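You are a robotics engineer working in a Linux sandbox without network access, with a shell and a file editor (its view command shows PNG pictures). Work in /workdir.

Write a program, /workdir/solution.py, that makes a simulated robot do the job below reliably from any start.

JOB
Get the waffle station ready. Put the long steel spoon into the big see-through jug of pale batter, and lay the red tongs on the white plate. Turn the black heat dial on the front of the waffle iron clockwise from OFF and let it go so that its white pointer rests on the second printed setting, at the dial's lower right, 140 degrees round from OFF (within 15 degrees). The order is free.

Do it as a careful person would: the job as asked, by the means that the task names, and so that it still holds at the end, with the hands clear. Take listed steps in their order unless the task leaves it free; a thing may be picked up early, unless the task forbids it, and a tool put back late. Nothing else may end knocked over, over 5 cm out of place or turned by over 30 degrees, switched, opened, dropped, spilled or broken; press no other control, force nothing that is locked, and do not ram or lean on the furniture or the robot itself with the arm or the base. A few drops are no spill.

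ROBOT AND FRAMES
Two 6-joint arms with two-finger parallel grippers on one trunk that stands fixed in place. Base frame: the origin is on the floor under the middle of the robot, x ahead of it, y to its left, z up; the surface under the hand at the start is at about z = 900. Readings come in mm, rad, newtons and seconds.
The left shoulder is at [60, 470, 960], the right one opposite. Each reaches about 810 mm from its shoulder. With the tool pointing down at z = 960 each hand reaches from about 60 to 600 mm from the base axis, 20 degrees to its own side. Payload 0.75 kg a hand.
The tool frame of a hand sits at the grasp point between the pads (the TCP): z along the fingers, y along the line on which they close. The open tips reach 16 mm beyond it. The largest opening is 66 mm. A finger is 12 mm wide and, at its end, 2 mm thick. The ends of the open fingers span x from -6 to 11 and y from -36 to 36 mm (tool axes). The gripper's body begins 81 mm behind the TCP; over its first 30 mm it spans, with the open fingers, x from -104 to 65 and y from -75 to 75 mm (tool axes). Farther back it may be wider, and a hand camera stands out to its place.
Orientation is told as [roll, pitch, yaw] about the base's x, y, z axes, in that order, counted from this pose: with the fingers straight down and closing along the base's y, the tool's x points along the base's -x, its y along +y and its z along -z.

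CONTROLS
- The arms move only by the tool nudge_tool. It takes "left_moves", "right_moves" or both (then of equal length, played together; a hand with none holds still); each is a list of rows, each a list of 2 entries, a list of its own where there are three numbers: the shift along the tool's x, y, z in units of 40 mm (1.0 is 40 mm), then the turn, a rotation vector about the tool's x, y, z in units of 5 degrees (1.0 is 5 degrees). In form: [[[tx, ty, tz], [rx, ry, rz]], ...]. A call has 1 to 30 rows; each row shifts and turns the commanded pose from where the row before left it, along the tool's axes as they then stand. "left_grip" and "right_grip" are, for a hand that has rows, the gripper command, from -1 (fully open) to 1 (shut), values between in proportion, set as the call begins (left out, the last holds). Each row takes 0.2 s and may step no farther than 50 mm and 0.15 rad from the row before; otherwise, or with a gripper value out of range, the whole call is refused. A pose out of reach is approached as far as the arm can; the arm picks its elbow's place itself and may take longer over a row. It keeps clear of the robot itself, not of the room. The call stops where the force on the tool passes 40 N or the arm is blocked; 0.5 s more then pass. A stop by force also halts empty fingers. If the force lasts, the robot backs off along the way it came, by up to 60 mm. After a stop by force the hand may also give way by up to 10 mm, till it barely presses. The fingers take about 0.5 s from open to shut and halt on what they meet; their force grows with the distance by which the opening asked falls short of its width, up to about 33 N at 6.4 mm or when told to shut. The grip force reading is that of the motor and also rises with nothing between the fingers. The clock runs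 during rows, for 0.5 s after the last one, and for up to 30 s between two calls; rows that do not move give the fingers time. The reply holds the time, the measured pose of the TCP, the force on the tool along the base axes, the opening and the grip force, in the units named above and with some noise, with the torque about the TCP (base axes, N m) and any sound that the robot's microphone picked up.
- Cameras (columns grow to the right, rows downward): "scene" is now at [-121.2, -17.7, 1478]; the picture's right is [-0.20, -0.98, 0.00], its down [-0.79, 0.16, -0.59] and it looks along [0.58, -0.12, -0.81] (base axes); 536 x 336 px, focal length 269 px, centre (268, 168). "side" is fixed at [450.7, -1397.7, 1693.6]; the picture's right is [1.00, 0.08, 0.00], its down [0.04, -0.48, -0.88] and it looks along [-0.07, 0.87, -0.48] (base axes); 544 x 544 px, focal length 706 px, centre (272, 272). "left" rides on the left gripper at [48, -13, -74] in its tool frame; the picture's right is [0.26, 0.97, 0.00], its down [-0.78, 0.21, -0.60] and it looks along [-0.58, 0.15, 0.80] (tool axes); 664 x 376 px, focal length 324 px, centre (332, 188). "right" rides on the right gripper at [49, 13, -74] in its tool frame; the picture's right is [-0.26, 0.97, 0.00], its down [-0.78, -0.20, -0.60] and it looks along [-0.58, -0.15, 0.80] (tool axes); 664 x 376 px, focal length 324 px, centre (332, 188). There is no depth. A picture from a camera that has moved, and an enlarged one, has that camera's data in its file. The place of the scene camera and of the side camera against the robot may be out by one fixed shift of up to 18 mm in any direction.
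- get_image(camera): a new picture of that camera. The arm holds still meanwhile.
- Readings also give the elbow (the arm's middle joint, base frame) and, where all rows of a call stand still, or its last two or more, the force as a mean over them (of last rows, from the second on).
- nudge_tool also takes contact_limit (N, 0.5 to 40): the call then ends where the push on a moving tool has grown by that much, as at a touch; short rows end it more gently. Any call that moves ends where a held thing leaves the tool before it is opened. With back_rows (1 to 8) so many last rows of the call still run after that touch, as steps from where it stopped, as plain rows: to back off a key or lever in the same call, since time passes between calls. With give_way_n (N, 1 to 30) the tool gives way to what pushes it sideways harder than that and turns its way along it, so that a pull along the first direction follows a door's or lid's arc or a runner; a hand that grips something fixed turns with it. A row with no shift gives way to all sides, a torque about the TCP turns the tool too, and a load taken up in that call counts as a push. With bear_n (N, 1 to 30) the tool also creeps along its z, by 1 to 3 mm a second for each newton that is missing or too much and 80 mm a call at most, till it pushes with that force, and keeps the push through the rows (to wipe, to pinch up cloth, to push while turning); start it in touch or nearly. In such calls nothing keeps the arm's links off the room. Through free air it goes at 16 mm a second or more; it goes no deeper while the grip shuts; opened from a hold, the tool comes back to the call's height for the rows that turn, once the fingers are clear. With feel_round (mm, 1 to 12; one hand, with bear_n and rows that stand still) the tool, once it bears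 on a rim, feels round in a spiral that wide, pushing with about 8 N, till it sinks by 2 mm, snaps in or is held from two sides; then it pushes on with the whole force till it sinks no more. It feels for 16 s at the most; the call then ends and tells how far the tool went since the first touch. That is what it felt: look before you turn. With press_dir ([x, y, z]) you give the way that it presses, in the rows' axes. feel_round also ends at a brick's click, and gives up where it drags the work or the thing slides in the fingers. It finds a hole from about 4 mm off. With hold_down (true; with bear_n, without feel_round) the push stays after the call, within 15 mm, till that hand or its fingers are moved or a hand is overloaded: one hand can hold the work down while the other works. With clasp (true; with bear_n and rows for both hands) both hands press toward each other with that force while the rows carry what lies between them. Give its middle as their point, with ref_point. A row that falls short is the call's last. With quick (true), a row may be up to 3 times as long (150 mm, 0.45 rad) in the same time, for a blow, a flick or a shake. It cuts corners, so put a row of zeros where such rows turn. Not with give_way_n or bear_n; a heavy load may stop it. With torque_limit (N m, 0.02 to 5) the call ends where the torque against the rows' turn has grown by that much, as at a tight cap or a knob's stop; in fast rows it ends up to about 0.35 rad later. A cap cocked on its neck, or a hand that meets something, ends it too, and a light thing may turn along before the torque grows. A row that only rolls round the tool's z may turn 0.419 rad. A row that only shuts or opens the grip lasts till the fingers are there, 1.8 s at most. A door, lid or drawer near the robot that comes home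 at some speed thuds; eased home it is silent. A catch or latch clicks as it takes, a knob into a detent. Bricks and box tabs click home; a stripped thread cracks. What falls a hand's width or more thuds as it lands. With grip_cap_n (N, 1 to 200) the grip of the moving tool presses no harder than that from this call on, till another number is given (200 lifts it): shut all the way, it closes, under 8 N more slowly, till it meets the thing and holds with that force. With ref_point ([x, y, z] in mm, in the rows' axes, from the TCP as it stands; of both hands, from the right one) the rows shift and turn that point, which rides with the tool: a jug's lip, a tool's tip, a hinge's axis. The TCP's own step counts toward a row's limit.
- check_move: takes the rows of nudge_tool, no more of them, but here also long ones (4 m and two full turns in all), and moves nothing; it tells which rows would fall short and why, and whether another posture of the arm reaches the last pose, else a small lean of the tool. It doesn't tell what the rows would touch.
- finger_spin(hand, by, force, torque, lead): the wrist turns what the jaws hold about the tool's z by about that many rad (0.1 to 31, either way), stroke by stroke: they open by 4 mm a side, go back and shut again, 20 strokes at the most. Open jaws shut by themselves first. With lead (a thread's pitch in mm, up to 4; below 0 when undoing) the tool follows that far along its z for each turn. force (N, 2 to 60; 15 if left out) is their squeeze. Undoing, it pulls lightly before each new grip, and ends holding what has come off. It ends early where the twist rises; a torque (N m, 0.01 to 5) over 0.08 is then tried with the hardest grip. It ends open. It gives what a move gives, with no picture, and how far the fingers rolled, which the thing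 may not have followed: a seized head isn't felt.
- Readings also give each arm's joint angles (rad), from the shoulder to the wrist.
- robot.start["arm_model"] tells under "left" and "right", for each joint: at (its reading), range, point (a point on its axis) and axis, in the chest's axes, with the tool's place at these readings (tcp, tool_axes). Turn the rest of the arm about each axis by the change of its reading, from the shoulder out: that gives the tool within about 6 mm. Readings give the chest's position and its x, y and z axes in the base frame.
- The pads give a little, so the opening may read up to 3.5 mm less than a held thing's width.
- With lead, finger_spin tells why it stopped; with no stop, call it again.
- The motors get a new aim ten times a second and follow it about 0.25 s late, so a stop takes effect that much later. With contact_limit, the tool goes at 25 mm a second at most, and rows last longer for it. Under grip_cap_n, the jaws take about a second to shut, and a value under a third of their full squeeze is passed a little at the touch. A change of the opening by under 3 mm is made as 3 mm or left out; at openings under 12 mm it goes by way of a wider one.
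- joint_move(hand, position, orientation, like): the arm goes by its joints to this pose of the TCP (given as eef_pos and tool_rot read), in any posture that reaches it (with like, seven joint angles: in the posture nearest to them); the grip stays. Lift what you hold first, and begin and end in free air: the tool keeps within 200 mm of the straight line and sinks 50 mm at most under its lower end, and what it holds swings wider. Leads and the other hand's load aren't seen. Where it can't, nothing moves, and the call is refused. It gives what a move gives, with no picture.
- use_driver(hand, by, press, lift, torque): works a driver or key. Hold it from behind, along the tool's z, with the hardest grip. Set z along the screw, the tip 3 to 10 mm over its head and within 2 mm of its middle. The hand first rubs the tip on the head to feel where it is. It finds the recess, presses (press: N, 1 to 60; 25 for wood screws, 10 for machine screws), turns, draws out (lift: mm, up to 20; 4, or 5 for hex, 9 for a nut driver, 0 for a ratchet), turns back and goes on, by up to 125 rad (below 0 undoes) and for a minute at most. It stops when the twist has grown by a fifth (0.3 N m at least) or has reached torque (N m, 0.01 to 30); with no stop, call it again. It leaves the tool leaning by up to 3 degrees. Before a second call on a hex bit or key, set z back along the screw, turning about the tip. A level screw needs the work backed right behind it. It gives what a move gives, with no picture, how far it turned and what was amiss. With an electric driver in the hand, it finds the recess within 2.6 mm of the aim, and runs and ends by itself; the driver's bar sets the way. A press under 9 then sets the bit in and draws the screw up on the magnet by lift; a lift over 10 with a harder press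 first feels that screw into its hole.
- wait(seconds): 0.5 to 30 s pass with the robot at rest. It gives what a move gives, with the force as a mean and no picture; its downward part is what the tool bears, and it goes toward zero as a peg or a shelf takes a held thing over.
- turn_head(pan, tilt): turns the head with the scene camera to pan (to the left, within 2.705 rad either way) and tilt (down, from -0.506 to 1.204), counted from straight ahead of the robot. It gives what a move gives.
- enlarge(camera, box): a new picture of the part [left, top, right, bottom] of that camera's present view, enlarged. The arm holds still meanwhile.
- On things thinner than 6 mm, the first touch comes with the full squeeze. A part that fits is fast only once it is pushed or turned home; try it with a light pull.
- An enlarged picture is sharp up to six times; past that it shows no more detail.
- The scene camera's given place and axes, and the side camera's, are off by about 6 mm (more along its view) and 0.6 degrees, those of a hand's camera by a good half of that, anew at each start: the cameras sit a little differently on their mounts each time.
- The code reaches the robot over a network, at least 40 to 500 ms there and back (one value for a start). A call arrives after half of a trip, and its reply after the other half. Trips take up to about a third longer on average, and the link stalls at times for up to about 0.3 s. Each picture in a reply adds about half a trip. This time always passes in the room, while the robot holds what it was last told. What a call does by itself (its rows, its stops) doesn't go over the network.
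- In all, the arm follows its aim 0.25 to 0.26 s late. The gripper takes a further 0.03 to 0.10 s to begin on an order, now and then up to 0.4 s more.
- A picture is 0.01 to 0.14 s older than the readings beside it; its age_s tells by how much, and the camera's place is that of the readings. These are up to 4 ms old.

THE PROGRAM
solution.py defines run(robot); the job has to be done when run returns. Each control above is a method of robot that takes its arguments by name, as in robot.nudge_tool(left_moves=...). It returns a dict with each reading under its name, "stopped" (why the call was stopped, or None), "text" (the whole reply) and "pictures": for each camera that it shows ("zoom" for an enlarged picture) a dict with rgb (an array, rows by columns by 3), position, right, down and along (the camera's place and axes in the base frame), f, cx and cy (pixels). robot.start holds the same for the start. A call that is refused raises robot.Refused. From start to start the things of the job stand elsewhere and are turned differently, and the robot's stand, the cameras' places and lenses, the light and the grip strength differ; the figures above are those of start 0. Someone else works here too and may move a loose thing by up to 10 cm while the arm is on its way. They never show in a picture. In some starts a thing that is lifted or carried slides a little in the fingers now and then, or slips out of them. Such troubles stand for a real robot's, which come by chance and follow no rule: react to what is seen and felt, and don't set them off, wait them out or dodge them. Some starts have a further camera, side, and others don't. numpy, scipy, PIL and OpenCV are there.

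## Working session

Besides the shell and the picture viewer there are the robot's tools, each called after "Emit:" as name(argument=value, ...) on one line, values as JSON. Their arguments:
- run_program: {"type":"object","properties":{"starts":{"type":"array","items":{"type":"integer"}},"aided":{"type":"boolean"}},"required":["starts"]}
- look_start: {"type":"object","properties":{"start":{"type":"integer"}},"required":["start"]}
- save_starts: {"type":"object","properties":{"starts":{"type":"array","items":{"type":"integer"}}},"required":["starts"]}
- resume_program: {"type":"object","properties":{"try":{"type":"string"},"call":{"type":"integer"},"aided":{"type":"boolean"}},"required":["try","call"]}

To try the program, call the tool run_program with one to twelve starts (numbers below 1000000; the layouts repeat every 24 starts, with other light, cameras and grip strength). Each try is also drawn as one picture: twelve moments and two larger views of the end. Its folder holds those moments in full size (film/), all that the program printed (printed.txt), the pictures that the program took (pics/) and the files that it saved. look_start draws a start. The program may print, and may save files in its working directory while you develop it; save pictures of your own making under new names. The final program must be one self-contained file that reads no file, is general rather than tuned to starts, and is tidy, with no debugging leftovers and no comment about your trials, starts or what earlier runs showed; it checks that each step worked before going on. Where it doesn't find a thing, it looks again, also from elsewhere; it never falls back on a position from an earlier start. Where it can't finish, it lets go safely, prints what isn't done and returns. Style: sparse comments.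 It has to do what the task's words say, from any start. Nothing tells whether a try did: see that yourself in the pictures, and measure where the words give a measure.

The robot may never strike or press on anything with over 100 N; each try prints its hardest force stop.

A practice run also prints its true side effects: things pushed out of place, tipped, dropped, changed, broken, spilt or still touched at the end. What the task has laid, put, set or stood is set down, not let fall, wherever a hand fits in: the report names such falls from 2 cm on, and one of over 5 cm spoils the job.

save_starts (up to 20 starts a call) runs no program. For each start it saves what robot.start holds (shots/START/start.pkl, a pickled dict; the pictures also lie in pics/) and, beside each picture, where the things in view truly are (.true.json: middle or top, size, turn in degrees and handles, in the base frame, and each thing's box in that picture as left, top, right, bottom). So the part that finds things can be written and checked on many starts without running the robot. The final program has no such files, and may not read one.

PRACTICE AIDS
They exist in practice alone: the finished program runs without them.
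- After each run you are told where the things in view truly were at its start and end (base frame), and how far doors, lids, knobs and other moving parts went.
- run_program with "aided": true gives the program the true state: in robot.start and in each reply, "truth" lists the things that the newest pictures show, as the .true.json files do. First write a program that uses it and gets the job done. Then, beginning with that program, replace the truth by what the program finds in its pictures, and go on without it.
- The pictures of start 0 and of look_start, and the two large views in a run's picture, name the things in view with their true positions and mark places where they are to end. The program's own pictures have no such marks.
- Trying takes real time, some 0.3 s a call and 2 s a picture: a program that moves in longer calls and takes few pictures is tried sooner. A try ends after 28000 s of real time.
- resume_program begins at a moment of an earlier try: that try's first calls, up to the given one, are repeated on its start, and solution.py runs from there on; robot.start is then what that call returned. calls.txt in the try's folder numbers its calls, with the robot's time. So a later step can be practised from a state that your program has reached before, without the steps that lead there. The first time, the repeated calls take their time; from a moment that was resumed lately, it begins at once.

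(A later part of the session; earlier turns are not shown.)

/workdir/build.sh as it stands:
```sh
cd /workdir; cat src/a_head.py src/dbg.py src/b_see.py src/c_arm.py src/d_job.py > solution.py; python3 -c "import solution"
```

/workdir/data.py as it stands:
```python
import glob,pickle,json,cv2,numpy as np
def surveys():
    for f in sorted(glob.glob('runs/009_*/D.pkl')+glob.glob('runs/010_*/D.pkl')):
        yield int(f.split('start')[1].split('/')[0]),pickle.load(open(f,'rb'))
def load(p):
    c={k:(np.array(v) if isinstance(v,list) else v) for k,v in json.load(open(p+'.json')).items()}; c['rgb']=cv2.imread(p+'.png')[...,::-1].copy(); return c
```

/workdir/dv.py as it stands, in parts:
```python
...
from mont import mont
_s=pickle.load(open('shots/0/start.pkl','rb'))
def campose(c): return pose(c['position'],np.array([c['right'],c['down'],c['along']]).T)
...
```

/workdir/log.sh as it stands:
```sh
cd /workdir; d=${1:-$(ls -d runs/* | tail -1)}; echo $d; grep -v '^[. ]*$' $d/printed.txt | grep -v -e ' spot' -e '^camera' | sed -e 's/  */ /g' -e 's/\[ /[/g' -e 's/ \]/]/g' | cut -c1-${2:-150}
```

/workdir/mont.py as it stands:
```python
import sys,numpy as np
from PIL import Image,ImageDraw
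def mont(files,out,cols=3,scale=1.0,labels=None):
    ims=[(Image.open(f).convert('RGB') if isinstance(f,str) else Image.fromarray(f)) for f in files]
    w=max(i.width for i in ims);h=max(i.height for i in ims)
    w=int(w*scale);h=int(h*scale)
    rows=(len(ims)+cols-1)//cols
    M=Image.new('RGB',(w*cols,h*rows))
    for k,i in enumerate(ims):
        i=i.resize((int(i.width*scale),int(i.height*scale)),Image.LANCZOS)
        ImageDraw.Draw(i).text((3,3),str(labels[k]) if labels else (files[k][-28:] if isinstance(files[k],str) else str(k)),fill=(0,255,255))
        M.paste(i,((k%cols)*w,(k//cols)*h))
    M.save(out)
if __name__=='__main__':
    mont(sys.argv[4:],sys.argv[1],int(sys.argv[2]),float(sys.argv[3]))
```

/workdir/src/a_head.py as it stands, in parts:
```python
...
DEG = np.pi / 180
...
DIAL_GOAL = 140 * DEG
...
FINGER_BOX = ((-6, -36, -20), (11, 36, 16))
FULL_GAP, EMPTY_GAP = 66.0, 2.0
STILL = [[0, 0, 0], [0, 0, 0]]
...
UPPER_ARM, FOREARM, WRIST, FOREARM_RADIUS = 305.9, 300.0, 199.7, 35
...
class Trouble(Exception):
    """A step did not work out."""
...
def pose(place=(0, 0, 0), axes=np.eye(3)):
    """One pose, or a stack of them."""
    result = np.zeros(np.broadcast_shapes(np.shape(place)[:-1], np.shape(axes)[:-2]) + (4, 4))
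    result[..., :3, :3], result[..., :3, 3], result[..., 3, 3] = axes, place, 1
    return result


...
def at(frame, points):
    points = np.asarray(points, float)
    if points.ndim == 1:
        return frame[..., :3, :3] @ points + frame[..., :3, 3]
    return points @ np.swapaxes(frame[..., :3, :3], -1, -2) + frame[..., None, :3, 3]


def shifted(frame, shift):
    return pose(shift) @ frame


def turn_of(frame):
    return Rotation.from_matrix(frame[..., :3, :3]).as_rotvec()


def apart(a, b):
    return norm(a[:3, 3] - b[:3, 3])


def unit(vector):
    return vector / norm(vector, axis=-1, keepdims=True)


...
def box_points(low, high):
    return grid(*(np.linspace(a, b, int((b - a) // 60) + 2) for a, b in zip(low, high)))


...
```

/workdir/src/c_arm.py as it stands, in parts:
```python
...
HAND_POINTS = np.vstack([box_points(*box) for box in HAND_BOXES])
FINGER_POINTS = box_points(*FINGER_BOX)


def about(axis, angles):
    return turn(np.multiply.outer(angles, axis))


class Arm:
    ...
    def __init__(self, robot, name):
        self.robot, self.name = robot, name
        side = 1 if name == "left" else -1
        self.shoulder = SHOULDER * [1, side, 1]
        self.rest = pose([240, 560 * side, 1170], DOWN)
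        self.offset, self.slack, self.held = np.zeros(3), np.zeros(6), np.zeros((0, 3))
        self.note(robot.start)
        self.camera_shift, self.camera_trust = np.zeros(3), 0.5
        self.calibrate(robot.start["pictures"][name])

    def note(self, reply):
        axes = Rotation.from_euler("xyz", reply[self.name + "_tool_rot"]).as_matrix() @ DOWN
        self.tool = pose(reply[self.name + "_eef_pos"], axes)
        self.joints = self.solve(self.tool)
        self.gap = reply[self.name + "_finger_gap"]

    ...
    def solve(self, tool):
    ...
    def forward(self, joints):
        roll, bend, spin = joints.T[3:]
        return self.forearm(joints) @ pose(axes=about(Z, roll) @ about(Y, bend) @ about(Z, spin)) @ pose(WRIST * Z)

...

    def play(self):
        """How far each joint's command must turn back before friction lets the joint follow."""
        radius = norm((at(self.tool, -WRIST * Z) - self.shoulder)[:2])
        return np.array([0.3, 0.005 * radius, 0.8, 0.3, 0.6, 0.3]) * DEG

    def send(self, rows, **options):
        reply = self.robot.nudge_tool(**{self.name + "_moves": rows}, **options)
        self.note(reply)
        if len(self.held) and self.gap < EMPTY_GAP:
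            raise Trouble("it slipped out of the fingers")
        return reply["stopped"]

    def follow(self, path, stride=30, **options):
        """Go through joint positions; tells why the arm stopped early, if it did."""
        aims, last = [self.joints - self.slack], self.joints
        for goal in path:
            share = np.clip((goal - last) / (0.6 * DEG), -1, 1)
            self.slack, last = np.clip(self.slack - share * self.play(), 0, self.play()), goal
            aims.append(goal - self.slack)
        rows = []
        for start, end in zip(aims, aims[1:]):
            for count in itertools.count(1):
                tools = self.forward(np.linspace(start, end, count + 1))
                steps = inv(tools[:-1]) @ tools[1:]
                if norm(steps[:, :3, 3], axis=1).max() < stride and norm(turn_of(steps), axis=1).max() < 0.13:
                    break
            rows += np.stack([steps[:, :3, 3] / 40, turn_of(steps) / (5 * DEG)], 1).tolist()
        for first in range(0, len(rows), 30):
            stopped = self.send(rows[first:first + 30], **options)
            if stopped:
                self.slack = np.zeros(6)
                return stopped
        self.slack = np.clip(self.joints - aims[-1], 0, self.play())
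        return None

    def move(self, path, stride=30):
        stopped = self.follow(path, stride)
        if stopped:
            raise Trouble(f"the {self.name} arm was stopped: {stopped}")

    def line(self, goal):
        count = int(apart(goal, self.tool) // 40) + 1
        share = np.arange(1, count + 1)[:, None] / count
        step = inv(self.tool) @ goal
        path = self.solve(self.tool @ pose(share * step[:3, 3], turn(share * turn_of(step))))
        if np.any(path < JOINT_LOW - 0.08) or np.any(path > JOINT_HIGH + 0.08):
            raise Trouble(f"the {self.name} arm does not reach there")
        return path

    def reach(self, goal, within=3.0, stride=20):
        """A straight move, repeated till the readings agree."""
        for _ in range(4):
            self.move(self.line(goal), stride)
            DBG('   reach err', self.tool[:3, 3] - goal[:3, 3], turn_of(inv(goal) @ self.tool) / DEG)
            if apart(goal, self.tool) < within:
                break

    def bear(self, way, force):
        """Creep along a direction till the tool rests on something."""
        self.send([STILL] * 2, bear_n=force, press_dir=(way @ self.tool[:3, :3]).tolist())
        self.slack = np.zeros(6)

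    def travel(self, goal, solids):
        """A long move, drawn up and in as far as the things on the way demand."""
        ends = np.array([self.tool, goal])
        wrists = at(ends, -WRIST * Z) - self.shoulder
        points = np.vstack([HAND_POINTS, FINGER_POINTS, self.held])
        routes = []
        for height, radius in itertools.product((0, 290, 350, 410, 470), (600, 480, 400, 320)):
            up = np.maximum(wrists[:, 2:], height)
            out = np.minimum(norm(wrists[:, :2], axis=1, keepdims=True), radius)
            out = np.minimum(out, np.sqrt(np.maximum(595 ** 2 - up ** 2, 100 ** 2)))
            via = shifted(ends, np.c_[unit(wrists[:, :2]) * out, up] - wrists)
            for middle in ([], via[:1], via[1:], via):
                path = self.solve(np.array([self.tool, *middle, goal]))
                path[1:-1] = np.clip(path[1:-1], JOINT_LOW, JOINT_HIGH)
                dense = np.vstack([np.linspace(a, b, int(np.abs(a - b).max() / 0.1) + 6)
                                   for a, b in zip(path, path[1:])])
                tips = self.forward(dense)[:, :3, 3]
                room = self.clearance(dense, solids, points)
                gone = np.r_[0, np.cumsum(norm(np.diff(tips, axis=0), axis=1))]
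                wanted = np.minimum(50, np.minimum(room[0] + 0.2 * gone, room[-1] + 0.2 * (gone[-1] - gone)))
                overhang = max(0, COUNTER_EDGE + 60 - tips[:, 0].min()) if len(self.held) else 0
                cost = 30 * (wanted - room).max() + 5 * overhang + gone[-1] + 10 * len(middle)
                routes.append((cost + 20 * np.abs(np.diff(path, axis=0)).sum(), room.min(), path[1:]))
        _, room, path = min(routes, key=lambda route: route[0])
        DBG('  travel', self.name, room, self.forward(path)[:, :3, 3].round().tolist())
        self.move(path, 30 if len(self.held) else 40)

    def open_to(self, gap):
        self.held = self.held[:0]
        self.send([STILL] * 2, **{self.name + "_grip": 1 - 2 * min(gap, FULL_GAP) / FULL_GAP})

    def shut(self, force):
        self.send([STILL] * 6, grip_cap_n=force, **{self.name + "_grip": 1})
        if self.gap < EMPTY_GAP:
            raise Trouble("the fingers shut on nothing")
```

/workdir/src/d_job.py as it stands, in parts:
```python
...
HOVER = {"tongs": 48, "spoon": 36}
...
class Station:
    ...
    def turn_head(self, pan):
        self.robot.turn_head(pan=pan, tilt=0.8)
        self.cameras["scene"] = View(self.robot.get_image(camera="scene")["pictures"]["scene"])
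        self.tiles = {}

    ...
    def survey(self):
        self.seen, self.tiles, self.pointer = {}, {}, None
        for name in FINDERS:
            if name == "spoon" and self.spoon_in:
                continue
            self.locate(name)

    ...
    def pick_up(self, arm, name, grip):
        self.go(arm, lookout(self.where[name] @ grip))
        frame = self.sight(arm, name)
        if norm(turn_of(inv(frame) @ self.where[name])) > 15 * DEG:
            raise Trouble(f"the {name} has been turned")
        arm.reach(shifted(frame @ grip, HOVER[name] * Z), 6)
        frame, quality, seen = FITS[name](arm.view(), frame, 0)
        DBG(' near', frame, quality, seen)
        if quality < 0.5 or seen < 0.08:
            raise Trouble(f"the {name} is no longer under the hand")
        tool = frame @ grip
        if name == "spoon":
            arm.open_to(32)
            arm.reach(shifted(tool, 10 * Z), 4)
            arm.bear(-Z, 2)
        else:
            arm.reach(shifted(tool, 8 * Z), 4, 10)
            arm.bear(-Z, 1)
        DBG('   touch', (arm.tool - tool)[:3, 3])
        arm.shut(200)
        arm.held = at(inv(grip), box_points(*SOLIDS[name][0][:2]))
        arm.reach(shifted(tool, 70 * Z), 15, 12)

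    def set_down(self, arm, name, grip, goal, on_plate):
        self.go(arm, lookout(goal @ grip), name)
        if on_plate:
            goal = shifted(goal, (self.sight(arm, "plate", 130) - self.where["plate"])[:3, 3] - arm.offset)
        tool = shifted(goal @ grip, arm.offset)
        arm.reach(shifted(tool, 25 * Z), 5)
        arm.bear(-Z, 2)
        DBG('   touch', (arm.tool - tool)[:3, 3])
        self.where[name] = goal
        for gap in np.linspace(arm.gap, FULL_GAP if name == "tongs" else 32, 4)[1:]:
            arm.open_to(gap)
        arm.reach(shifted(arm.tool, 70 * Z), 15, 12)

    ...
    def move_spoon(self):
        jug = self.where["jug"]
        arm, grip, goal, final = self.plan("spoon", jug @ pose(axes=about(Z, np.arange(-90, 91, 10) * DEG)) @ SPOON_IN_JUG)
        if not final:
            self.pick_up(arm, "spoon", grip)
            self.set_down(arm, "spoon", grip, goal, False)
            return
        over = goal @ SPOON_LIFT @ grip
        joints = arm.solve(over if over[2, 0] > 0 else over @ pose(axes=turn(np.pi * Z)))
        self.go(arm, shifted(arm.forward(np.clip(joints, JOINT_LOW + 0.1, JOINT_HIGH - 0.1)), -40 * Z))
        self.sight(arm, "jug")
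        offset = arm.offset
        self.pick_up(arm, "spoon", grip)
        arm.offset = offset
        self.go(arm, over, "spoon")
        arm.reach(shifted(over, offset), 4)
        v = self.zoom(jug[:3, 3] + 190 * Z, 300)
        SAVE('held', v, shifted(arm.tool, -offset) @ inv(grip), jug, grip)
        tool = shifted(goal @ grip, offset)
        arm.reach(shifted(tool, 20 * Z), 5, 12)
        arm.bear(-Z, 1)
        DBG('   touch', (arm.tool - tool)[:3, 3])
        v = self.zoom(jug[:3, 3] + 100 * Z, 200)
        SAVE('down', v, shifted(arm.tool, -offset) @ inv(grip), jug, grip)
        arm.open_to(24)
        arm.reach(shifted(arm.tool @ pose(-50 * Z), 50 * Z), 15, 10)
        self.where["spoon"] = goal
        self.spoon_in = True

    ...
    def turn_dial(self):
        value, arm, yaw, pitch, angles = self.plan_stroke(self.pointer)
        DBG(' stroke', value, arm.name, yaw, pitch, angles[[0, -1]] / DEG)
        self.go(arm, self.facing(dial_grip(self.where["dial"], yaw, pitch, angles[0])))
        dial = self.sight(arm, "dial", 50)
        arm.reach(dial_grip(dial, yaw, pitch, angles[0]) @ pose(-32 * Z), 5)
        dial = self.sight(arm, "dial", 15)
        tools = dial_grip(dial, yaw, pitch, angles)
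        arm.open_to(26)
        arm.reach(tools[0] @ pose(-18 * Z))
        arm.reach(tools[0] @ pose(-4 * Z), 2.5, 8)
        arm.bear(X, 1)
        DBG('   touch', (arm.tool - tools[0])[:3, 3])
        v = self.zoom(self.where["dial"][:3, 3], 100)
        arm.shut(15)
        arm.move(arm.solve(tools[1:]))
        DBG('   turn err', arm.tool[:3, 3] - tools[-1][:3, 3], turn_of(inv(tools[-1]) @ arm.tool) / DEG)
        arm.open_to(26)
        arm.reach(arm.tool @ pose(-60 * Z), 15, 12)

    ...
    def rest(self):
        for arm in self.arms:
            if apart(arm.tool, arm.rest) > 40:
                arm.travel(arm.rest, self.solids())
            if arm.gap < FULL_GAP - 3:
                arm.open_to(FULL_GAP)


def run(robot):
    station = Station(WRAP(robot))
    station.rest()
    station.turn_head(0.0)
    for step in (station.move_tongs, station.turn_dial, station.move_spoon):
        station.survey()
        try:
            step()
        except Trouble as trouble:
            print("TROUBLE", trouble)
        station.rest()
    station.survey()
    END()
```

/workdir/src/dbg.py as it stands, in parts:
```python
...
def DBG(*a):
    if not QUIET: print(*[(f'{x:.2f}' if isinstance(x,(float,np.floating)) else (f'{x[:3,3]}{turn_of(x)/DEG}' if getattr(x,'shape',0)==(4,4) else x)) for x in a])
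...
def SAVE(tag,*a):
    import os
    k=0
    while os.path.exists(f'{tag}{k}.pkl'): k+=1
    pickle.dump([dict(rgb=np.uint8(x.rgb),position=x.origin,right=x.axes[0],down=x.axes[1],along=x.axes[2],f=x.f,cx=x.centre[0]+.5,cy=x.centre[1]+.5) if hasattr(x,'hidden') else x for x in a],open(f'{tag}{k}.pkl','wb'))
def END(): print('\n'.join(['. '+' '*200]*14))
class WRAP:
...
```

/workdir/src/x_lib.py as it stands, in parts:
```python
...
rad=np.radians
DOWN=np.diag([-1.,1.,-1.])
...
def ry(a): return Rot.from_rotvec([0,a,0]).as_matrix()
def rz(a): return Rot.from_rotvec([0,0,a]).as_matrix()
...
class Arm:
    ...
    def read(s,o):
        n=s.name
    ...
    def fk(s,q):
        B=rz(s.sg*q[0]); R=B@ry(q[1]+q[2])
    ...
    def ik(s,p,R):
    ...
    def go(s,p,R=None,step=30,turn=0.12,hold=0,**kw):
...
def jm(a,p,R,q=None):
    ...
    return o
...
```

```bash
bash /workdir/log.sh
```

```text
runs/013_start13
 travel left 241.75 [[240.0, 560.0, 1170.0]]
 #1 t1.5 l 3 {} [239.9 559.2 1172.3] F [9. 3. 10.] gap 65.90 0.00 0.00
 travel right 242.19 [[240.0, -560.0, 1170.0]]
 #2 t2.9 r 3 {} [239.8 -559.2 1173.3] F [9. -4. 9.] gap 65.90 0.00 0.00
pointer 0.38 [1.6 0.3] 1.16
 plan tongs right 0 0.94 1.00 [332.7 -312.4 914.][0. 0. -60.]
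 travel right 84.00 [[207.0, -186.0, 1110.0], [263.0, -76.0, 1030.0]]
 #16 t25.1 r 17 {} [260.3 -74.8 1033.6] F [-8. -13. -6.] gap 65.90 0.00 0.00
 sight tongs 0.89 [328. -49.3 911.][0. 0. 28.6] [-5.7 -5.3 11.]
 #18 t27.7 r 4 {} [316.2 -56. 975.8] F [-10. -16. -4.] gap 65.90 0.00 0.00
 reach err [3.2 1.4 -3.2] [-0. -0.2 -0.2]
 near [313. -49.8 911.][0. 0. 34.9] 0.16 0.65
TROUBLE the tongs is no longer under the hand
 travel right 18.80 [[229.0, -197.0, 1050.0], [240.0, -560.0, 1170.0]]
 #20 t32.7 r 18 {} [236. -555.2 1175.9] F [1. 1. -9.] gap 65.90 0.10 0.00
pointer 0.38 [1.6 0.3] 1.16
 stroke -0.17 left 0 34 [0.4 140.]
 travel left 50.78 [[356.0, 194.0, 1102.0], [448.0, 37.0, 1015.0]]
 #26 t41.5 l 22 {} [444.4 35.2 1010.6] F [-9. 18. -5.] gap 65.90 0.00 0.00
 sight dial 0.55 [543.8 24. 973.8][1.7 -2.9 -1.2] [10.2 -13. 9.8]
 #28 t43.6 l 4 {} [489.5 19.2 999.8] F [1. -5. 6.] gap 65.90 0.20 0.00
 reach err [-3. -5. 2.] [1. 0. -0.4]
 #29 t44.5 l 1 {} [493. 24. 996.9] F [-5. 8. 2.] gap 65.90 0.00 0.00
 reach err [0.5 -0.2 -0.9] [-0. 0.1 0.]
 sight dial 0.36 [540.7 20. 973.7][1.7 -1.2 -1.8] [7.1 -17. 9.7]
 #31 t46.4 l 2 {'_grip': 0.21} [493.6 24.4 996.6] F [-1. 4. 4.] gap 25.90 0.00 0.00
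 #32 t47.5 l 1 {} [502.5 19.2 992.] F [-10. 13. -1.] gap 25.90 0.10 0.00
 reach err [0.6 -1.5 0.4] [0.5 -0.1 0.]
 #33 t48.6 l 2 {} [513.9 20.4 983.5] F [-17. 20. -1.] gap 26.20 0.60 0.00
 reach err [0.2 -0.1 -0.5] [0.6 0. -0.1]
Traceback (most recent call last):
 File "solution.py", line 1023, in run
 step()
 ~~~~^^
 File "solution.py", line 996, in turn_dial
 arm.bear(X, 1)
 ~~~~~~~~^^^^^^
 File "solution.py", line 671, in bear
 self.send([STILL] * 2, bear_n=force, press_dir=(way @ self.tool[:3, :3]).tolist())
 ~~~~~~~~~^^^^^^^^^^^^^^^^^^^^^^^^^^^^^^^^^^^^^^^^^^^^^^^^^^^^^^^^^^^^^^^^^^^^^^^^^
 File "solution.py", line 618, in send
 reply = self.robot.nudge_tool(**{self.name + "_moves": rows}, **options)
 File "solution.py", line 174, in f
 DBG(f' #{s.n} t{o["time"]}',h[0],len(a[h+'_moves']),{k[-5:]:round(v,2) for k,v in a.items() if 'moves' not in k},np.array(o[h+'_eef_pos']),'F',np.arr
 ~~~~~^^^^^
TypeError: type list doesn't define __round__ method
```

```bash
cd /workdir && python3 - <<'E'
s=open('src/dbg.py').read()
s=s.replace("if 'moves' not in k}","if 'moves' not in k and 'dir' not in k}")
open('src/dbg.py','w').write(s)
s=open('src/d_job.py').read()
a=s.index("def run(robot)")
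s=s[:a].rstrip()+'''

    def undone(self):
        steps = {}
        if not ("tongs" in self.seen and "plate" in self.seen and apart(self.where["tongs"], self.where["plate"]) < 50):
            steps["tongs"] = self.move_tongs
        if self.pointer is None or abs(self.pointer - DIAL_GOAL) > 7 * DEG:
            steps["dial"] = self.turn_dial
        if not self.spoon_in:
            steps["spoon"] = self.move_spoon
        return steps


def run(robot):
    station = Station(WRAP(robot))
    station.rest()
    station.turn_head(0.0)
    tries = {}
    while True:
        station.survey()
        steps = [(k, v) for k, v in station.undone().items() if tries.get(k, 0) < 3]
        if not steps:
            break
        tries[steps[0][0]] = tries.get(steps[0][0], 0) + 1
        try:
            steps[0][1]()
        except Trouble as trouble:
            print("TROUBLE", trouble)
        station.rest()
    SAVE('end', station.seen.get("jug"), station.where["jug"])
    END()
'''
open('src/d_job.py','w').write(s)
E
bash build.sh
```

```text
(no output)
```

Emit:
run_program(starts=[13], aided=true)

```text
start 13: the program crashed; ended at 66 s after 40 calls; force stops 0; side effects: none; picture: runs/014_start13/film.png
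truly, at the start (base frame, mm): spoon middle [326.0, 206.0, 909.0], turned 46.0 degrees; batter jug middle [554.0, 292.0, 973.0], turned -28.0 degrees; tongs middle [335.0, -37.0, 915.0], turned 25.0 degrees; side plate middle [341.0, -320.0, 910.0], turned -67.0 degrees; waffle heat dial middle [532.0, 31.0, 964.0], turned to 0.0 degrees (shut 0.0, open 210.0); blender speed dial middle [650.0, 721.0, 1066.0], turned to 0.0 degrees (shut 0.0, open 120.0)
truly, at the end (base frame, mm): spoon middle [326.0, 206.0, 909.0], turned 46.0 degrees; batter jug middle [554.0, 292.0, 973.0], turned -28.0 degrees; tongs middle [328.0, -131.0, 913.0], turned -13.0 degrees; side plate middle [340.0, -323.0, 910.0], turned -69.0 degrees; waffle heat dial middle [532.0, 31.0, 964.0], turned to 0.0 degrees (shut 0.0, open 210.0)
truly, parts that move: waffle heat dial turns from 0 (shut) to 210 (open) degrees: 0 at the start, 0 to 0 on the way, 0 at the end; blender speed dial turns from 0 (shut) to 120 (open) degrees: 0 at the start, 0 to 0 on the way, 0 at the end; top counter unit drawer slides from 0 (shut) to 475 (open) mm: 0 at the start, 0 to 0 on the way, 0 at the end; second counter unit drawer slides from 0 (shut) to 475 (open) mm: 0 at the start, 0 to 0 on the way, 0 at the end; waffle iron lid turns from 0 (shut) to 86 (open) degrees: -0 at the start, -0 to -0 on the way, -0 at the end
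0
   reach err [-0.3  4.3 -0.8] [-0.3 -0.1  0.5]
 near [358.4   4.2 907.2][ 0.   0.  12.2] 0.94 0.73
     #30 t46.2 r 5 {} [339.8   3.4 939.8] F [2. 5. 6.] gap 65.90 0.00  0.00
   reach err [2.2 3.7 4.4] [-0.5 -0.4 -0.1]
     #31 t47.2 r 1 {} [337.7  -2.3 927.9] F [ 7. 16.  1.] gap 65.90 0.10  0.00
   reach err [ 0.1 -2.  -7.5] [ 0.4  0.3 -0.1]
     #32 t48.2 r 1 {} [337.4  -1.8 931.4] F [-1. -4. -8.] gap 65.90 0.10  0.00
   reach err [-0.2 -1.5 -4. ] [0.6 0.3 0. ]
     #33 t49.1 r 1 {} [337.9   1.5 935.9] F [-2. -4. -6.] gap 65.90 0.10  0.00
   reach err [0.3 1.8 0.5] [-0.1 -0.  -0.1]
     #34 t50.3 r 2 {'ear_n': 1} [337.9   1.8 936.7] F [ 0.  1. -4.] gap 65.90 0.00  0.00
   touch [0.3 2.1 9.3]
     #35 t52.6 r 6 {'cap_n': 200, '_grip': 1} [338.8   3.4 938.3] F [ 8. 14.  0.] gap 11.90 24.20  0.00
     #36 t55.0 r 8 {} [ 336.6    0.2 1019.9] F [-1. -2. -9.] gap 11.90 24.30  0.00
   reach err [-1.   0.5 22.5] [-2.1 -1.6 -0.2]
     #37 t56.3 r 3 {} [ 336.5   -0.8 1016. ] F [-2. -3.  1.] gap 11.90 23.60  0.00
   reach err [-1.1 -0.5 18.6] [-1.7 -1.2  0.2]
     #38 t57.4 r 2 {} [337.5  -1.4 996.1] F [-5. -9. -0.] gap 11.90 24.00  0.00
   reach err [-0.1 -1.1 -1.3] [ 0.3 -0.   0.2]
  travel right 34.61 [[288.0, -102.0, 996.0], [306.0, -228.0, 1034.0]]
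     #39 t61.8 r 17 {} [ 305.2 -201.9 1031.2] F [0. 0. 2.] gap 0.00 16.50 stopped in row 15 (right hand): the held thing left the tool; the comm 0.00
TROUBLE it slipped out of the fingers
  travel right 78.38 [[240.0, -560.0, 1170.0]]
     #40 t66.4 r 18 {} [ 243.3 -552.8 1172.4] F [ 9. -2.  9.] gap 0.00 16.50  0.00
Traceback (most recent call last):
  File "solution.py", line 1041, in run
    station.rest()
    ~~~~~~~~~~~~^^
  File "solution.py", line 1011, in rest
    arm.travel(arm.rest, self.solids())
    ~~~~~~~~~~^^^^^^^^^^^^^^^^^^^^^^^^^
  File "solution.py", line 699, in travel
    self.move(path, 30 if len(self.held) else 40)
    ~~~~~~~~~^^^^^^^^^^^^^^^^^^^^^^^^^^^^^^^^^^^^
  File "solution.py", line 648, in move
    stopped = self.follow(path, stride)
  File "solution.py", line 640, in follow
    stopped = self.send(rows[first:first + 30], **options)
  File "solution.py", line 621, in send
    raise Trouble("it slipped out of the fingers")
<run_path>.Trouble: it slipped out of the fingers
```

```bash
bash /workdir/log.sh | grep -v travel | tail -n +12
```

```text
 #20 t32.8 r 18 {} [235.4 -556.6 1174.1] F [2. 1. -8.] gap 65.90 0.10 0.00
pointer 0.00 [1.6 0.3] 1.16
 plan tongs right 4 0.82 0.90 [332.8 -312.3 914.][0. 0. -75.]
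 #26 t41.1 r 20 {} [265.1 -8.1 1019.7] F [-7. -17. -6.] gap 65.90 0.10 0.00
 sight tongs 0.95 [354.9 6.7 907.2][0. 0. 12.2] [-2.5 -4.6 7.2]
 #28 t44.1 r 6 {} [333.8 6.5 974.6] F [-11. -20. -4.] gap 65.90 0.10 0.00
 reach err [-0.3 4.3 -0.8] [-0.3 -0.1 0.5]
 near [358.4 4.2 907.2][0. 0. 12.2] 0.94 0.73
 #30 t46.2 r 5 {} [339.8 3.4 939.8] F [2. 5. 6.] gap 65.90 0.00 0.00
 reach err [2.2 3.7 4.4] [-0.5 -0.4 -0.1]
 #31 t47.2 r 1 {} [337.7 -2.3 927.9] F [7. 16. 1.] gap 65.90 0.10 0.00
 reach err [0.1 -2. -7.5] [0.4 0.3 -0.1]
 #32 t48.2 r 1 {} [337.4 -1.8 931.4] F [-1. -4. -8.] gap 65.90 0.10 0.00
 reach err [-0.2 -1.5 -4.] [0.6 0.3 0.]
 #33 t49.1 r 1 {} [337.9 1.5 935.9] F [-2. -4. -6.] gap 65.90 0.10 0.00
 reach err [0.3 1.8 0.5] [-0.1 -0. -0.1]
 #34 t50.3 r 2 {'ear_n': 1} [337.9 1.8 936.7] F [0. 1. -4.] gap 65.90 0.00 0.00
 touch [0.3 2.1 9.3]
 #35 t52.6 r 6 {'cap_n': 200, '_grip': 1} [338.8 3.4 938.3] F [8. 14. 0.] gap 11.90 24.20 0.00
 #36 t55.0 r 8 {} [336.6 0.2 1019.9] F [-1. -2. -9.] gap 11.90 24.30 0.00
 reach err [-1. 0.5 22.5] [-2.1 -1.6 -0.2]
 #37 t56.3 r 3 {} [336.5 -0.8 1016.] F [-2. -3. 1.] gap 11.90 23.60 0.00
 reach err [-1.1 -0.5 18.6] [-1.7 -1.2 0.2]
 #38 t57.4 r 2 {} [337.5 -1.4 996.1] F [-5. -9. -0.] gap 11.90 24.00 0.00
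 reach err [-0.1 -1.1 -1.3] [0.3 -0. 0.2]
 #39 t61.8 r 17 {} [305.2 -201.9 1031.2] F [0. 0. 2.] gap 0.00 16.50 stopped in row 15 (right hand): the held thing left the tool; the comm 0.00
TROUBLE it slipped out of the fingers
 #40 t66.4 r 18 {} [243.3 -552.8 1172.4] F [9. -2. 9.] gap 0.00 16.50 0.00
Traceback (most recent call last):
 File "solution.py", line 1041, in run
 station.rest()
 ~~~~~~~~~~~~^^
 File "solution.py", line 1011, in rest
 self.move(path, 30 if len(self.held) else 40)
 ~~~~~~~~~^^^^^^^^^^^^^^^^^^^^^^^^^^^^^^^^^^^^
 File "solution.py", line 648, in move
 stopped = self.follow(path, stride)
 File "solution.py", line 640, in follow
 stopped = self.send(rows[first:first + 30], **options)
 File "solution.py", line 621, in send
 raise Trouble("it slipped out of the fingers")
<run_path>.Trouble: it slipped out of the fingers
```

```bash
cd /workdir && cat > src/x6.py <<'E'
def run(robot):
    a=Arm(robot,'left'); D=[]; rng=np.random.default_rng(1)
    for p,R in (([350,250,1020],rz(-0.6)@DOWN),([330,0,1020],rz(0.5)@DOWN),([400,80,1080],rz(-0.2)@ry(-1.0)@DOWN),([560,350,1210],rz(-0.2)@ry(-0.9)@DOWN),([280,420,1000],rz(1.2)@ry(0.5)@DOWN)):
        q0=a.ik(np.array(p,float),R); a.read(robot.joint_move(hand='left',position=p,orientation=Rot.from_matrix(R@DOWN).as_euler('xyz').tolist(),like=np.insert(q0,2,0).tolist())); a.cp,a.cR=np.array(p,float),R
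        q=q0
        for k in range(14):
            q=q0+np.clip(q-q0+rad(rng.uniform(-3,3,6)*[.5,1.2,.7,1,1,1]),-0.06,0.06); a.go(*a.fk(q),log=False)
            D.append((a.q,q,a.F,a.o['left_ft_torque'],a.p,a.R,a.cp,a.cR))
    pickle.dump(D,open('D.pkl','wb'))
    Z0=[[0,0,0],[0,0,0]]
    for p,R in (([270,0,950],rz(0.5)@ry(0.5)@DOWN),([300,420,950],rz(1.2)@ry(0.5)@DOWN)):
        jm(a,np.add(p,[0,0,80]),R)
        for f in (1,4):
            a.cp=a.p; a.go(np.add(p,[0,0,40]),R,log=False); a.go(p,R,log=False); print(a.p)
            for n in (2,10,10):
                t=a.o['time']; a.read(robot.nudge_tool(left_moves=[Z0]*n,bear_n=f,press_dir=(-a.R[2]).tolist())); print(f,n,round(a.o['time']-t,1),a.p,a.F,[l for l in a.o['text'].split('\n') if not l.startswith(('left','right','chest','head','time'))])
        a.cp=a.p; a.go(np.add(p,[0,0,90]),R,log=False)
E
cat src/x_lib.py src/x6.py > solution.py
```

```text
(no output)
```

Emit:
run_program(starts=[1], aided=true)

```text
start 1: the program ran to its end; ended at 129 s after 99 calls; force stops 0; side effects: none; picture: runs/015_start1/film.png
truly, at the start (base frame, mm): spoon middle [390.0, 195.0, 909.0], turned 66.0 degrees; batter jug middle [592.0, 273.0, 973.0], turned 17.0 degrees; tongs middle [300.0, -151.0, 915.0], turned -123.0 degrees; side plate middle [361.0, -463.0, 910.0], turned -11.0 degrees; waffle heat dial middle [532.0, 31.0, 964.0], turned to 0.0 degrees (shut 0.0, open 210.0); blender speed dial middle [650.0, 721.0, 1066.0], turned to 0.0 degrees (shut 0.0, open 120.0)
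truly, at the end (base frame, mm): spoon middle [390.0, 195.0, 909.0], turned 66.0 degrees; batter jug middle [592.0, 273.0, 973.0], turned 17.0 degrees; tongs middle [300.0, -151.0, 915.0], turned -123.0 degrees; side plate middle [361.0, -463.0, 910.0], turned -11.0 degrees; waffle heat dial middle [532.0, 31.0, 964.0], turned to 0.0 degrees (shut 0.0, open 210.0)
truly, parts that move: waffle heat dial turns from 0 (shut) to 210 (open) degrees: 0 at the start, 0 to 0 on the way, 0 at the end; blender speed dial turns from 0 (shut) to 120 (open) degrees: 0 at the start, 0 to 0 on the way, 0 at the end; top counter unit drawer slides from 0 (shut) to 475 (open) mm: 0 at the start, 0 to 0 on the way, 0 at the end; waffle iron lid turns from 0 (shut) to 86 (open) degrees: -0 at the start, -0 to -0 on the way, -0 at the end; second counter unit drawer slides from 0 (shut) to 475 (open) mm: 0 at the start, 0 to 0 on the way, 0 at the end; right counter cupboard door turns from 0 (shut) to 108 (open) degrees: 0 at the start, 0 to 0 on the way, 0 at the end
JM t 86.0 err [ 0.5  2.7 -7. ] [0.82 0.19 0.19] q [0.96 0.59 0.9  0.5  1.7  1.52] [0.96 0.6  0.87 0.5  1.71 1.53] F [-15.5  21.9  -8.7] None []
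[269.6  -2.3 953.8]
1 2 1.2 [269.5  -2.5 951.3] [ 3.6 -4.4  5.9] []
1 10 2.8 [269.2  -2.4 942.3] [-1.7  3.3  3.8] []
1 10 2.9 [269.5  -2.8 934.3] [ 3.  -3.3  5.7] []
[269.9  -0.3 941.6]
4 2 1.2 [269.9   0.  937.4] [ 6.9 -9.1  5.3] []
4 10 2.8 [270.8  -0.8 930.1] [0.5 1.5 7.8] []
4 10 2.8 [270.8  -0.8 930.1] [ 3.5 -2.4  8.4] []
JM t 108.4 err [ 2.1 -0.2 -5.4] [-0.12  1.44 -0.26] q [-0.14 -0.22  2.02  0.43  1.63  1.02] [-0.14 -0.25  2.02  0.43  1.63  1.03] F [14.1  1.7  4.2] None []
[299.  420.5 956.6]
1 2 1.2 [299.1 420.7 955.7] [ 1.5 -1.5  6.7] []
1 10 2.9 [298.8 420.9 952.6] [ 1.4 -1.6  6.2] []
1 10 2.8 [299.4 420.8 949.1] [2.6 0.6 7. ] []
[300.8 420.8 950.7]
4 2 1.2 [300.9 420.8 947.8] [1.8 0.8 7.7] []
4 10 2.8 [301.4 420.8 933.1] [2.1 1.3 7.1] []
4 10 2.8 [301.5 420.6 924.6] [ 2.4  3.1 11.8] []
```

```bash
cd /workdir && bash build.sh; d=$(ls -d runs/* | tail -1); cat > t14.py <<'E'
from dv import *
np.set_printoptions(precision=3)
class R: start=pickle.load(open('shots/0/start.pkl','rb'))
a=Arm(R,'left'); D=pickle.load(open(sys.argv[1]+'/D.pkl','rb'))
L=[];T=[];G=[]
for q,qc,F,M,p,Rm,cp,cR in D:
    j=a.solve(pose(p,Rm)); L.append((j-a.solve(pose(cp,cR)))/DEG)
    t=a.forward(j); n=a.forward(j+1e-3*np.eye(6))
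    T.append((n-t)[:,:3,3]@F+turn_of(n@inv(t))@M*1e3)
    w=at(t,-WRIST*Z)-a.shoulder; u=unit(w*[1,1,0]); G.append([UPPER_ARM*np.sin(j[1]),FOREARM*np.sin(j[1]+j[2]),t[:3,2]@u*WRIST])
L,T,G=map(np.array,(L,T,G))
for k in range(6):
    A=np.c_[T[:,k],np.repeat(np.eye(5),14,0)]; c=np.linalg.lstsq(A,L[:,k],rcond=None)[0]
    print(k,c,'res',(A@c-L[:,k]).std().round(2),'Tmin',T[:,k].reshape(5,14).min(1).round(2),'max',T[:,k].reshape(5,14).max(1).round(2))
print(G[::14].round())
E
python3 t14.py $d
```

```text
camera left [ 0.45   0.825 -2.25 ] 0.97
0 [ 0.06   0.185  0.     0.017  0.07  -0.007] res 0.24 Tmin [-0.73 -0.32 -3.19 -0.75 -1.67] max [0.28 1.07 2.14 0.61 1.5 ]
1 [0.166 1.225 1.496 1.093 0.826 0.594] res 0.83 Tmin [-1.95 -3.46 -2.56 -2.86 -0.23] max [1.37 4.84 4.39 5.08 0.96]
2 [0.088 0.335 0.394 0.433 0.713 0.325] res 0.54 Tmin [-5.31 -4.89 -4.56 -6.01 -4.32] max [5.43 5.91 4.6  5.05 4.33]
3 [ 0.022 -0.098 -0.006 -0.325 -0.213  0.134] res 0.24 Tmin [-0.39 -0.1  -1.25 -0.43 -0.72] max [0.27 0.26 0.85 0.2  1.05]
4 [ 0.022 -0.11   0.106 -0.083  0.076  0.05 ] res 0.39 Tmin [-3.57 -6.   -3.56 -3.9  -2.8 ] max [3.31 5.93 2.78 2.99 2.42]
5 [ 2.075  0.266 -0.051  0.026  0.141  0.038] res 0.28 Tmin [-0.07 -0.12 -0.12 -0.11 -0.05] max [0.05 0.06 0.11 0.08 0.06]
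[[ 84. 295.  -7.]
 [257. 285.  -1.]
 [120. 288.  92.]
 [ 79. 292. 158.]
 [-35. 287. -42.]]
```

```bash
cd /workdir && cat >> t14.py <<'E'
np.set_printoptions(precision=2)
W=[]
for q,qc,F,M,p,Rm,cp,cR in D:
    j=a.solve(pose(p,Rm)); B=about(Z,-j[0]); W.append(np.r_[B@F,B@M])
W=np.array(W); Q=np.array([a.solve(pose(d[6],d[7])) for d in D])/DEG
for i in list(range(14,28))+list(range(42,50)): print((Q[i]-Q[i-1])[[0,1,2,4]],L[i,[0,1,2,4]],W[i])
E
python3 t14.py runs/015_start1 | tail -22
```

```text
[-25.21  41.71 -72.42  23.57] [ 0.01  3.09 -1.11  0.9 ] [27.72  0.35  7.3  -0.04  0.28  0.02]
[-0.57 -0.29 -0.44 -1.43] [ 0.11  2.77 -0.88  0.79] [-5.79  0.86 -7.8  -0.05 -0.29 -0.05]
[ 1.18  0.96 -0.5   0.92] [-0.13  1.84 -2.04  1.23] [6.86 0.16 6.7  0.07 0.29 0.13]
[-1.1   0.95  1.3   0.26] [ 0.15  1.16 -0.75  0.59] [11.83  0.62  8.2  -0.14  0.28 -0.02]
[-1.49 -1.85 -1.02 -1.45] [0.03 2.9  0.47 0.5 ] [-2.37 -0.03 -7.3  -0.02  0.3   0.  ]
[-0.46 -0.06 -0.52  0.99] [ 0.17  2.69  0.71 -0.05] [-3.35  0.   -9.8   0.1  -0.29  0.05]
[ 0.    2.45  0.95 -0.31] [-0.01  0.72  1.99 -0.9 ] [18.47  1.43  6.4  -0.1   0.18 -0.02]
[ 1.17 -2.14 -0.91 -1.12] [-0.39  2.54  0.65  0.23] [-5.94  0.92 -9.4  -0.07 -0.07 -0.03]
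[-1.17  1.98  1.22  0.58] [ 0.09  0.68  0.63 -0.16] [-13.55   0.39  -4.8    0.07  -0.28  -0.01]
[ 0.    0.   -1.78 -1.14] [ 0.08  0.52  1.62 -0.25] [-23.52   1.01 -10.     0.06  -0.25   0.07]
[ 0.    2.05 -0.86  0.15] [0.05 0.5  0.34 0.26] [-30.64   0.63  -9.7    0.1   -0.26   0.05]
[ 0.   -0.71 -0.86 -0.15] [ 0.04  1.36  1.99 -0.66] [-9.97 -0.51 -8.6   0.13 -0.25  0.02]
[ 0.94 -0.77 -1.13  0.  ] [-0.06  2.31  1.23 -0.47] [31.04 -0.05  6.5   0.12  0.28  0.  ]
[-0.38  1.39  0.09 -0.  ] [ 0.15  0.42  1.26 -0.57] [11.42  1.9   6.1  -0.13  0.26 -0.08]
[ 46.21  -2.8  -18.2   -3.63] [-0.1   0.87  0.81  0.62] [-9.82 -1.16 -9.3  -0.13  0.33 -0.02]
[ 0.85 -0.61 -0.15 -0.56] [-0.39  1.47  0.82  0.24] [-0.15 -0.65 -3.6   0.06  0.3   0.06]
[-0.98 -3.15 -1.71  1.52] [ 0.02  2.    1.18 -0.01] [ 0.78 -0.21 -9.1   0.05 -0.29  0.05]
[ 1.1  -0.82 -0.13 -0.49] [-0.28  2.01  1.24  0.03] [ 2.63 -1.53 -6.    0.02  0.33  0.04]
[-1.28  0.88  0.   -0.2 ] [0.35 1.1  0.98 0.23] [ -8.25  -0.43 -10.    -0.12   0.27   0.02]
[-0.4   0.84 -0.    1.72] [0.4  0.27 0.76 0.16] [-12.03   0.61  -9.8    0.09  -0.01   0.03]
[-0.51  1.39  0.   -2.55] [ 0.41 -0.1   0.71 -0.12] [-4.08  0.56  1.9  -0.08  0.34  0.01]
[-0.44  3.22 -0.    0.  ] [ 0.31 -0.19  0.81  0.1 ] [-10.46   0.31  -4.9    0.04   0.07   0.03]
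```

```bash
cd /workdir && python3 - <<'E'
s=open('src/c_arm.py').read()
a=s.index('    def play('); b=s.index('    def move(')
s=s[:a]+'''    def send(self, rows, **options):
        reply = self.robot.nudge_tool(**{self.name + "_moves": rows}, **options)
        self.note(reply)
        if len(self.held) and self.gap < EMPTY_GAP:
            self.held = NOTHING
            raise Trouble("it slipped out of the fingers")
        return reply["stopped"]

    def move(self, path, stride=30):
        """Go through joint positions. Friction lets a rising shoulder trail its command by up to `play`."""
        play = 0.005 * DEG * norm((at(self.tool, -WRIST * Z) - self.shoulder)[:2])
        aims = np.vstack([self.joints, path])
        for aim, lean in zip(aims, np.r_[0, np.diff(aims[:, 1])]):
            self.slack = np.clip(self.slack - 3 * lean, 0, play)
            aim[1] -= self.slack
        rows = []
        for start, end in zip(aims, aims[1:]):
            for count in itertools.count(1):
                tools = self.forward(np.linspace(start, end, count + 1))
                steps = inv(tools[:-1]) @ tools[1:]
                if norm(steps[:, :3, 3], axis=1).max() < stride and norm(turn_of(steps), axis=1).max() < 0.13:
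                    break
            rows += np.stack([steps[:, :3, 3] / 40, turn_of(steps) / (5 * DEG)], 1).tolist()
        for first in range(0, len(rows), 30):
            stopped = self.send(rows[first:first + 30])
            if stopped:
                raise Trouble(f"the {self.name} arm was stopped: {stopped}")
        self.slack = np.clip(self.joints[1] - aims[-1, 1], 0, play)

'''+s[s.index('    def line('):]
a=s.index('    def reach('); b=s.index('    def travel(')
s=s[:a]+'''    def reach(self, goal, within, stride=20):
        """A straight move, repeated till the readings agree within so much along x, y and z."""
        for _ in range(4):
            self.move(self.line(goal), stride)
            DBG('   reach err', self.tool[:3, 3] - goal[:3, 3], turn_of(inv(goal) @ self.tool) / DEG)
            if norm((goal - self.tool)[:3, 3] / within) < 1:
                break

    def touch(self, expected, way, beyond):
        """Creep on till the tool rests on something; tells how far short of the expected pose it ends."""
        short = (expected - self.tool)[:3, 3] @ way
        for count in range(12):
            self.send([STILL] * 4, bear_n=5, press_dir=(way @ self.tool[:3, :3]).tolist())
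            before, short = short, (expected - self.tool)[:3, 3] @ way
            if short < -beyond or count and before - short < 1:
                break
        self.slack = 0
        DBG('   touch', (self.tool - expected)[:3, 3])
        return short

'''+s[b:]
s=s.replace("np.zeros(3), np.zeros(6), np.zeros((0, 3))","np.zeros(3), 0, NOTHING").replace("FINGER_POINTS = box_points(*FINGER_BOX)\n","FINGER_POINTS = box_points(*FINGER_BOX)\nNOTHING = np.zeros((0, 3))\n").replace("self.held = self.held[:0]","self.held = NOTHING")
open('src/c_arm.py','w').write(s)
s=open('src/d_job.py').read()
a=s.index("            arm.reach(shifted(tool, 10 * Z), 4)"); b=s.index("        arm.shut(200)")
s=s[:a]+'''        arm.reach(shifted(tool, (HOVER[name] - 20) * Z), (4, 4, 9))
        if arm.touch(tool, -Z, 20) > 14:
            raise Trouble("something is in the fingers' way")
'''+s[b:]
s=s.replace("HOVER[name] * Z), 6)","HOVER[name] * Z), (8, 8, 10))")
s=s.replace('''        arm.reach(shifted(tool, 25 * Z), 5)
        arm.bear(-Z, 2)
        DBG('   touch', (arm.tool - tool)[:3, 3])
''','''        arm.reach(shifted(tool, 25 * Z), (6, 6, 10))
        arm.touch(tool, -Z, 30)
''').replace('''        arm.reach(shifted(tool, 20 * Z), 5, 12)
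        arm.bear(-Z, 1)
        DBG('   touch', (arm.tool - tool)[:3, 3])
''','''        arm.reach(shifted(tool, 20 * Z), (6, 6, 10), 12)
        arm.touch(tool, -Z, 10)
''').replace('''        arm.reach(tools[0] @ pose(-18 * Z))
        arm.reach(tools[0] @ pose(-4 * Z), 2.5, 8)
        arm.bear(X, 1)
        DBG('   touch', (arm.tool - tools[0])[:3, 3])
''','''        arm.reach(tools[0] @ pose(-18 * Z), (6, 3, 4))
        arm.reach(tools[0] @ pose(-4 * Z), (4, 2, 2.5), 8)
        arm.touch(tools[0], X, 6)
''').replace("arm.reach(shifted(tool, 70 * Z), 15, 12)","arm.reach(shifted(tool, 70 * Z), 25, 12)")
open('src/d_job.py','w').write(s)
E
bash build.sh
```

```text
(no output)
```

Emit:
run_program(starts=[13], aided=true)

```text
start 13: the program ran to its end; ended at 223 s after 121 calls; force stops 0; side effects: none; picture: runs/016_start13/film.png
truly, at the start (base frame, mm): spoon middle [326.0, 206.0, 909.0], turned 46.0 degrees; batter jug middle [554.0, 292.0, 973.0], turned -28.0 degrees; tongs middle [335.0, -37.0, 915.0], turned 25.0 degrees; side plate middle [341.0, -320.0, 910.0], turned -67.0 degrees; waffle heat dial middle [532.0, 31.0, 964.0], turned to 0.0 degrees (shut 0.0, open 210.0); blender speed dial middle [650.0, 721.0, 1066.0], turned to 0.0 degrees (shut 0.0, open 120.0)
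truly, at the end (base frame, mm): spoon middle [563.0, 294.0, 992.0], turned 175.0 degrees; batter jug middle [554.0, 292.0, 973.0], turned -28.0 degrees; tongs middle [359.0, -317.0, 932.0], turned -62.0 degrees; side plate middle [341.0, -320.0, 910.0], turned -67.0 degrees; waffle heat dial middle [532.0, 31.0, 964.0], turned to 150.2 degrees (shut 0.0, open 210.0)
truly, parts that move: waffle heat dial turns from 0 (shut) to 210 (open) degrees: 0 at the start, 0 to 150.2 on the way, 150.2 at the end; blender speed dial turns from 0 (shut) to 120 (open) degrees: 0 at the start, 0 to 0 on the way, 0 at the end; top counter unit drawer slides from 0 (shut) to 475 (open) mm: 0 at the start, 0 to 0 on the way, 0 at the end; second counter unit drawer slides from 0 (shut) to 475 (open) mm: 0 at the start, 0 to 0 on the way, 0 at the end; waffle iron lid turns from 0 (shut) to 86 (open) degrees: -0 at the start, -0 to -0 on the way, -0 at the end
                                                               
.                                                                                                                                                                                                         
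.                                                                                                                                                                                                         
.                                                                                                                                                                                                         
.                                                                                                                                                                                                         
.                                                                                                                                                                                                         
.                                                                                                                                                                                                         
.                                                                                                                                                                                                         
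.                                                                                                                                                                                                         
.                                                                                                                                                                                                         
.                                                                                                                                                                                                         
.                                                                                                                                                                                                         
.
```

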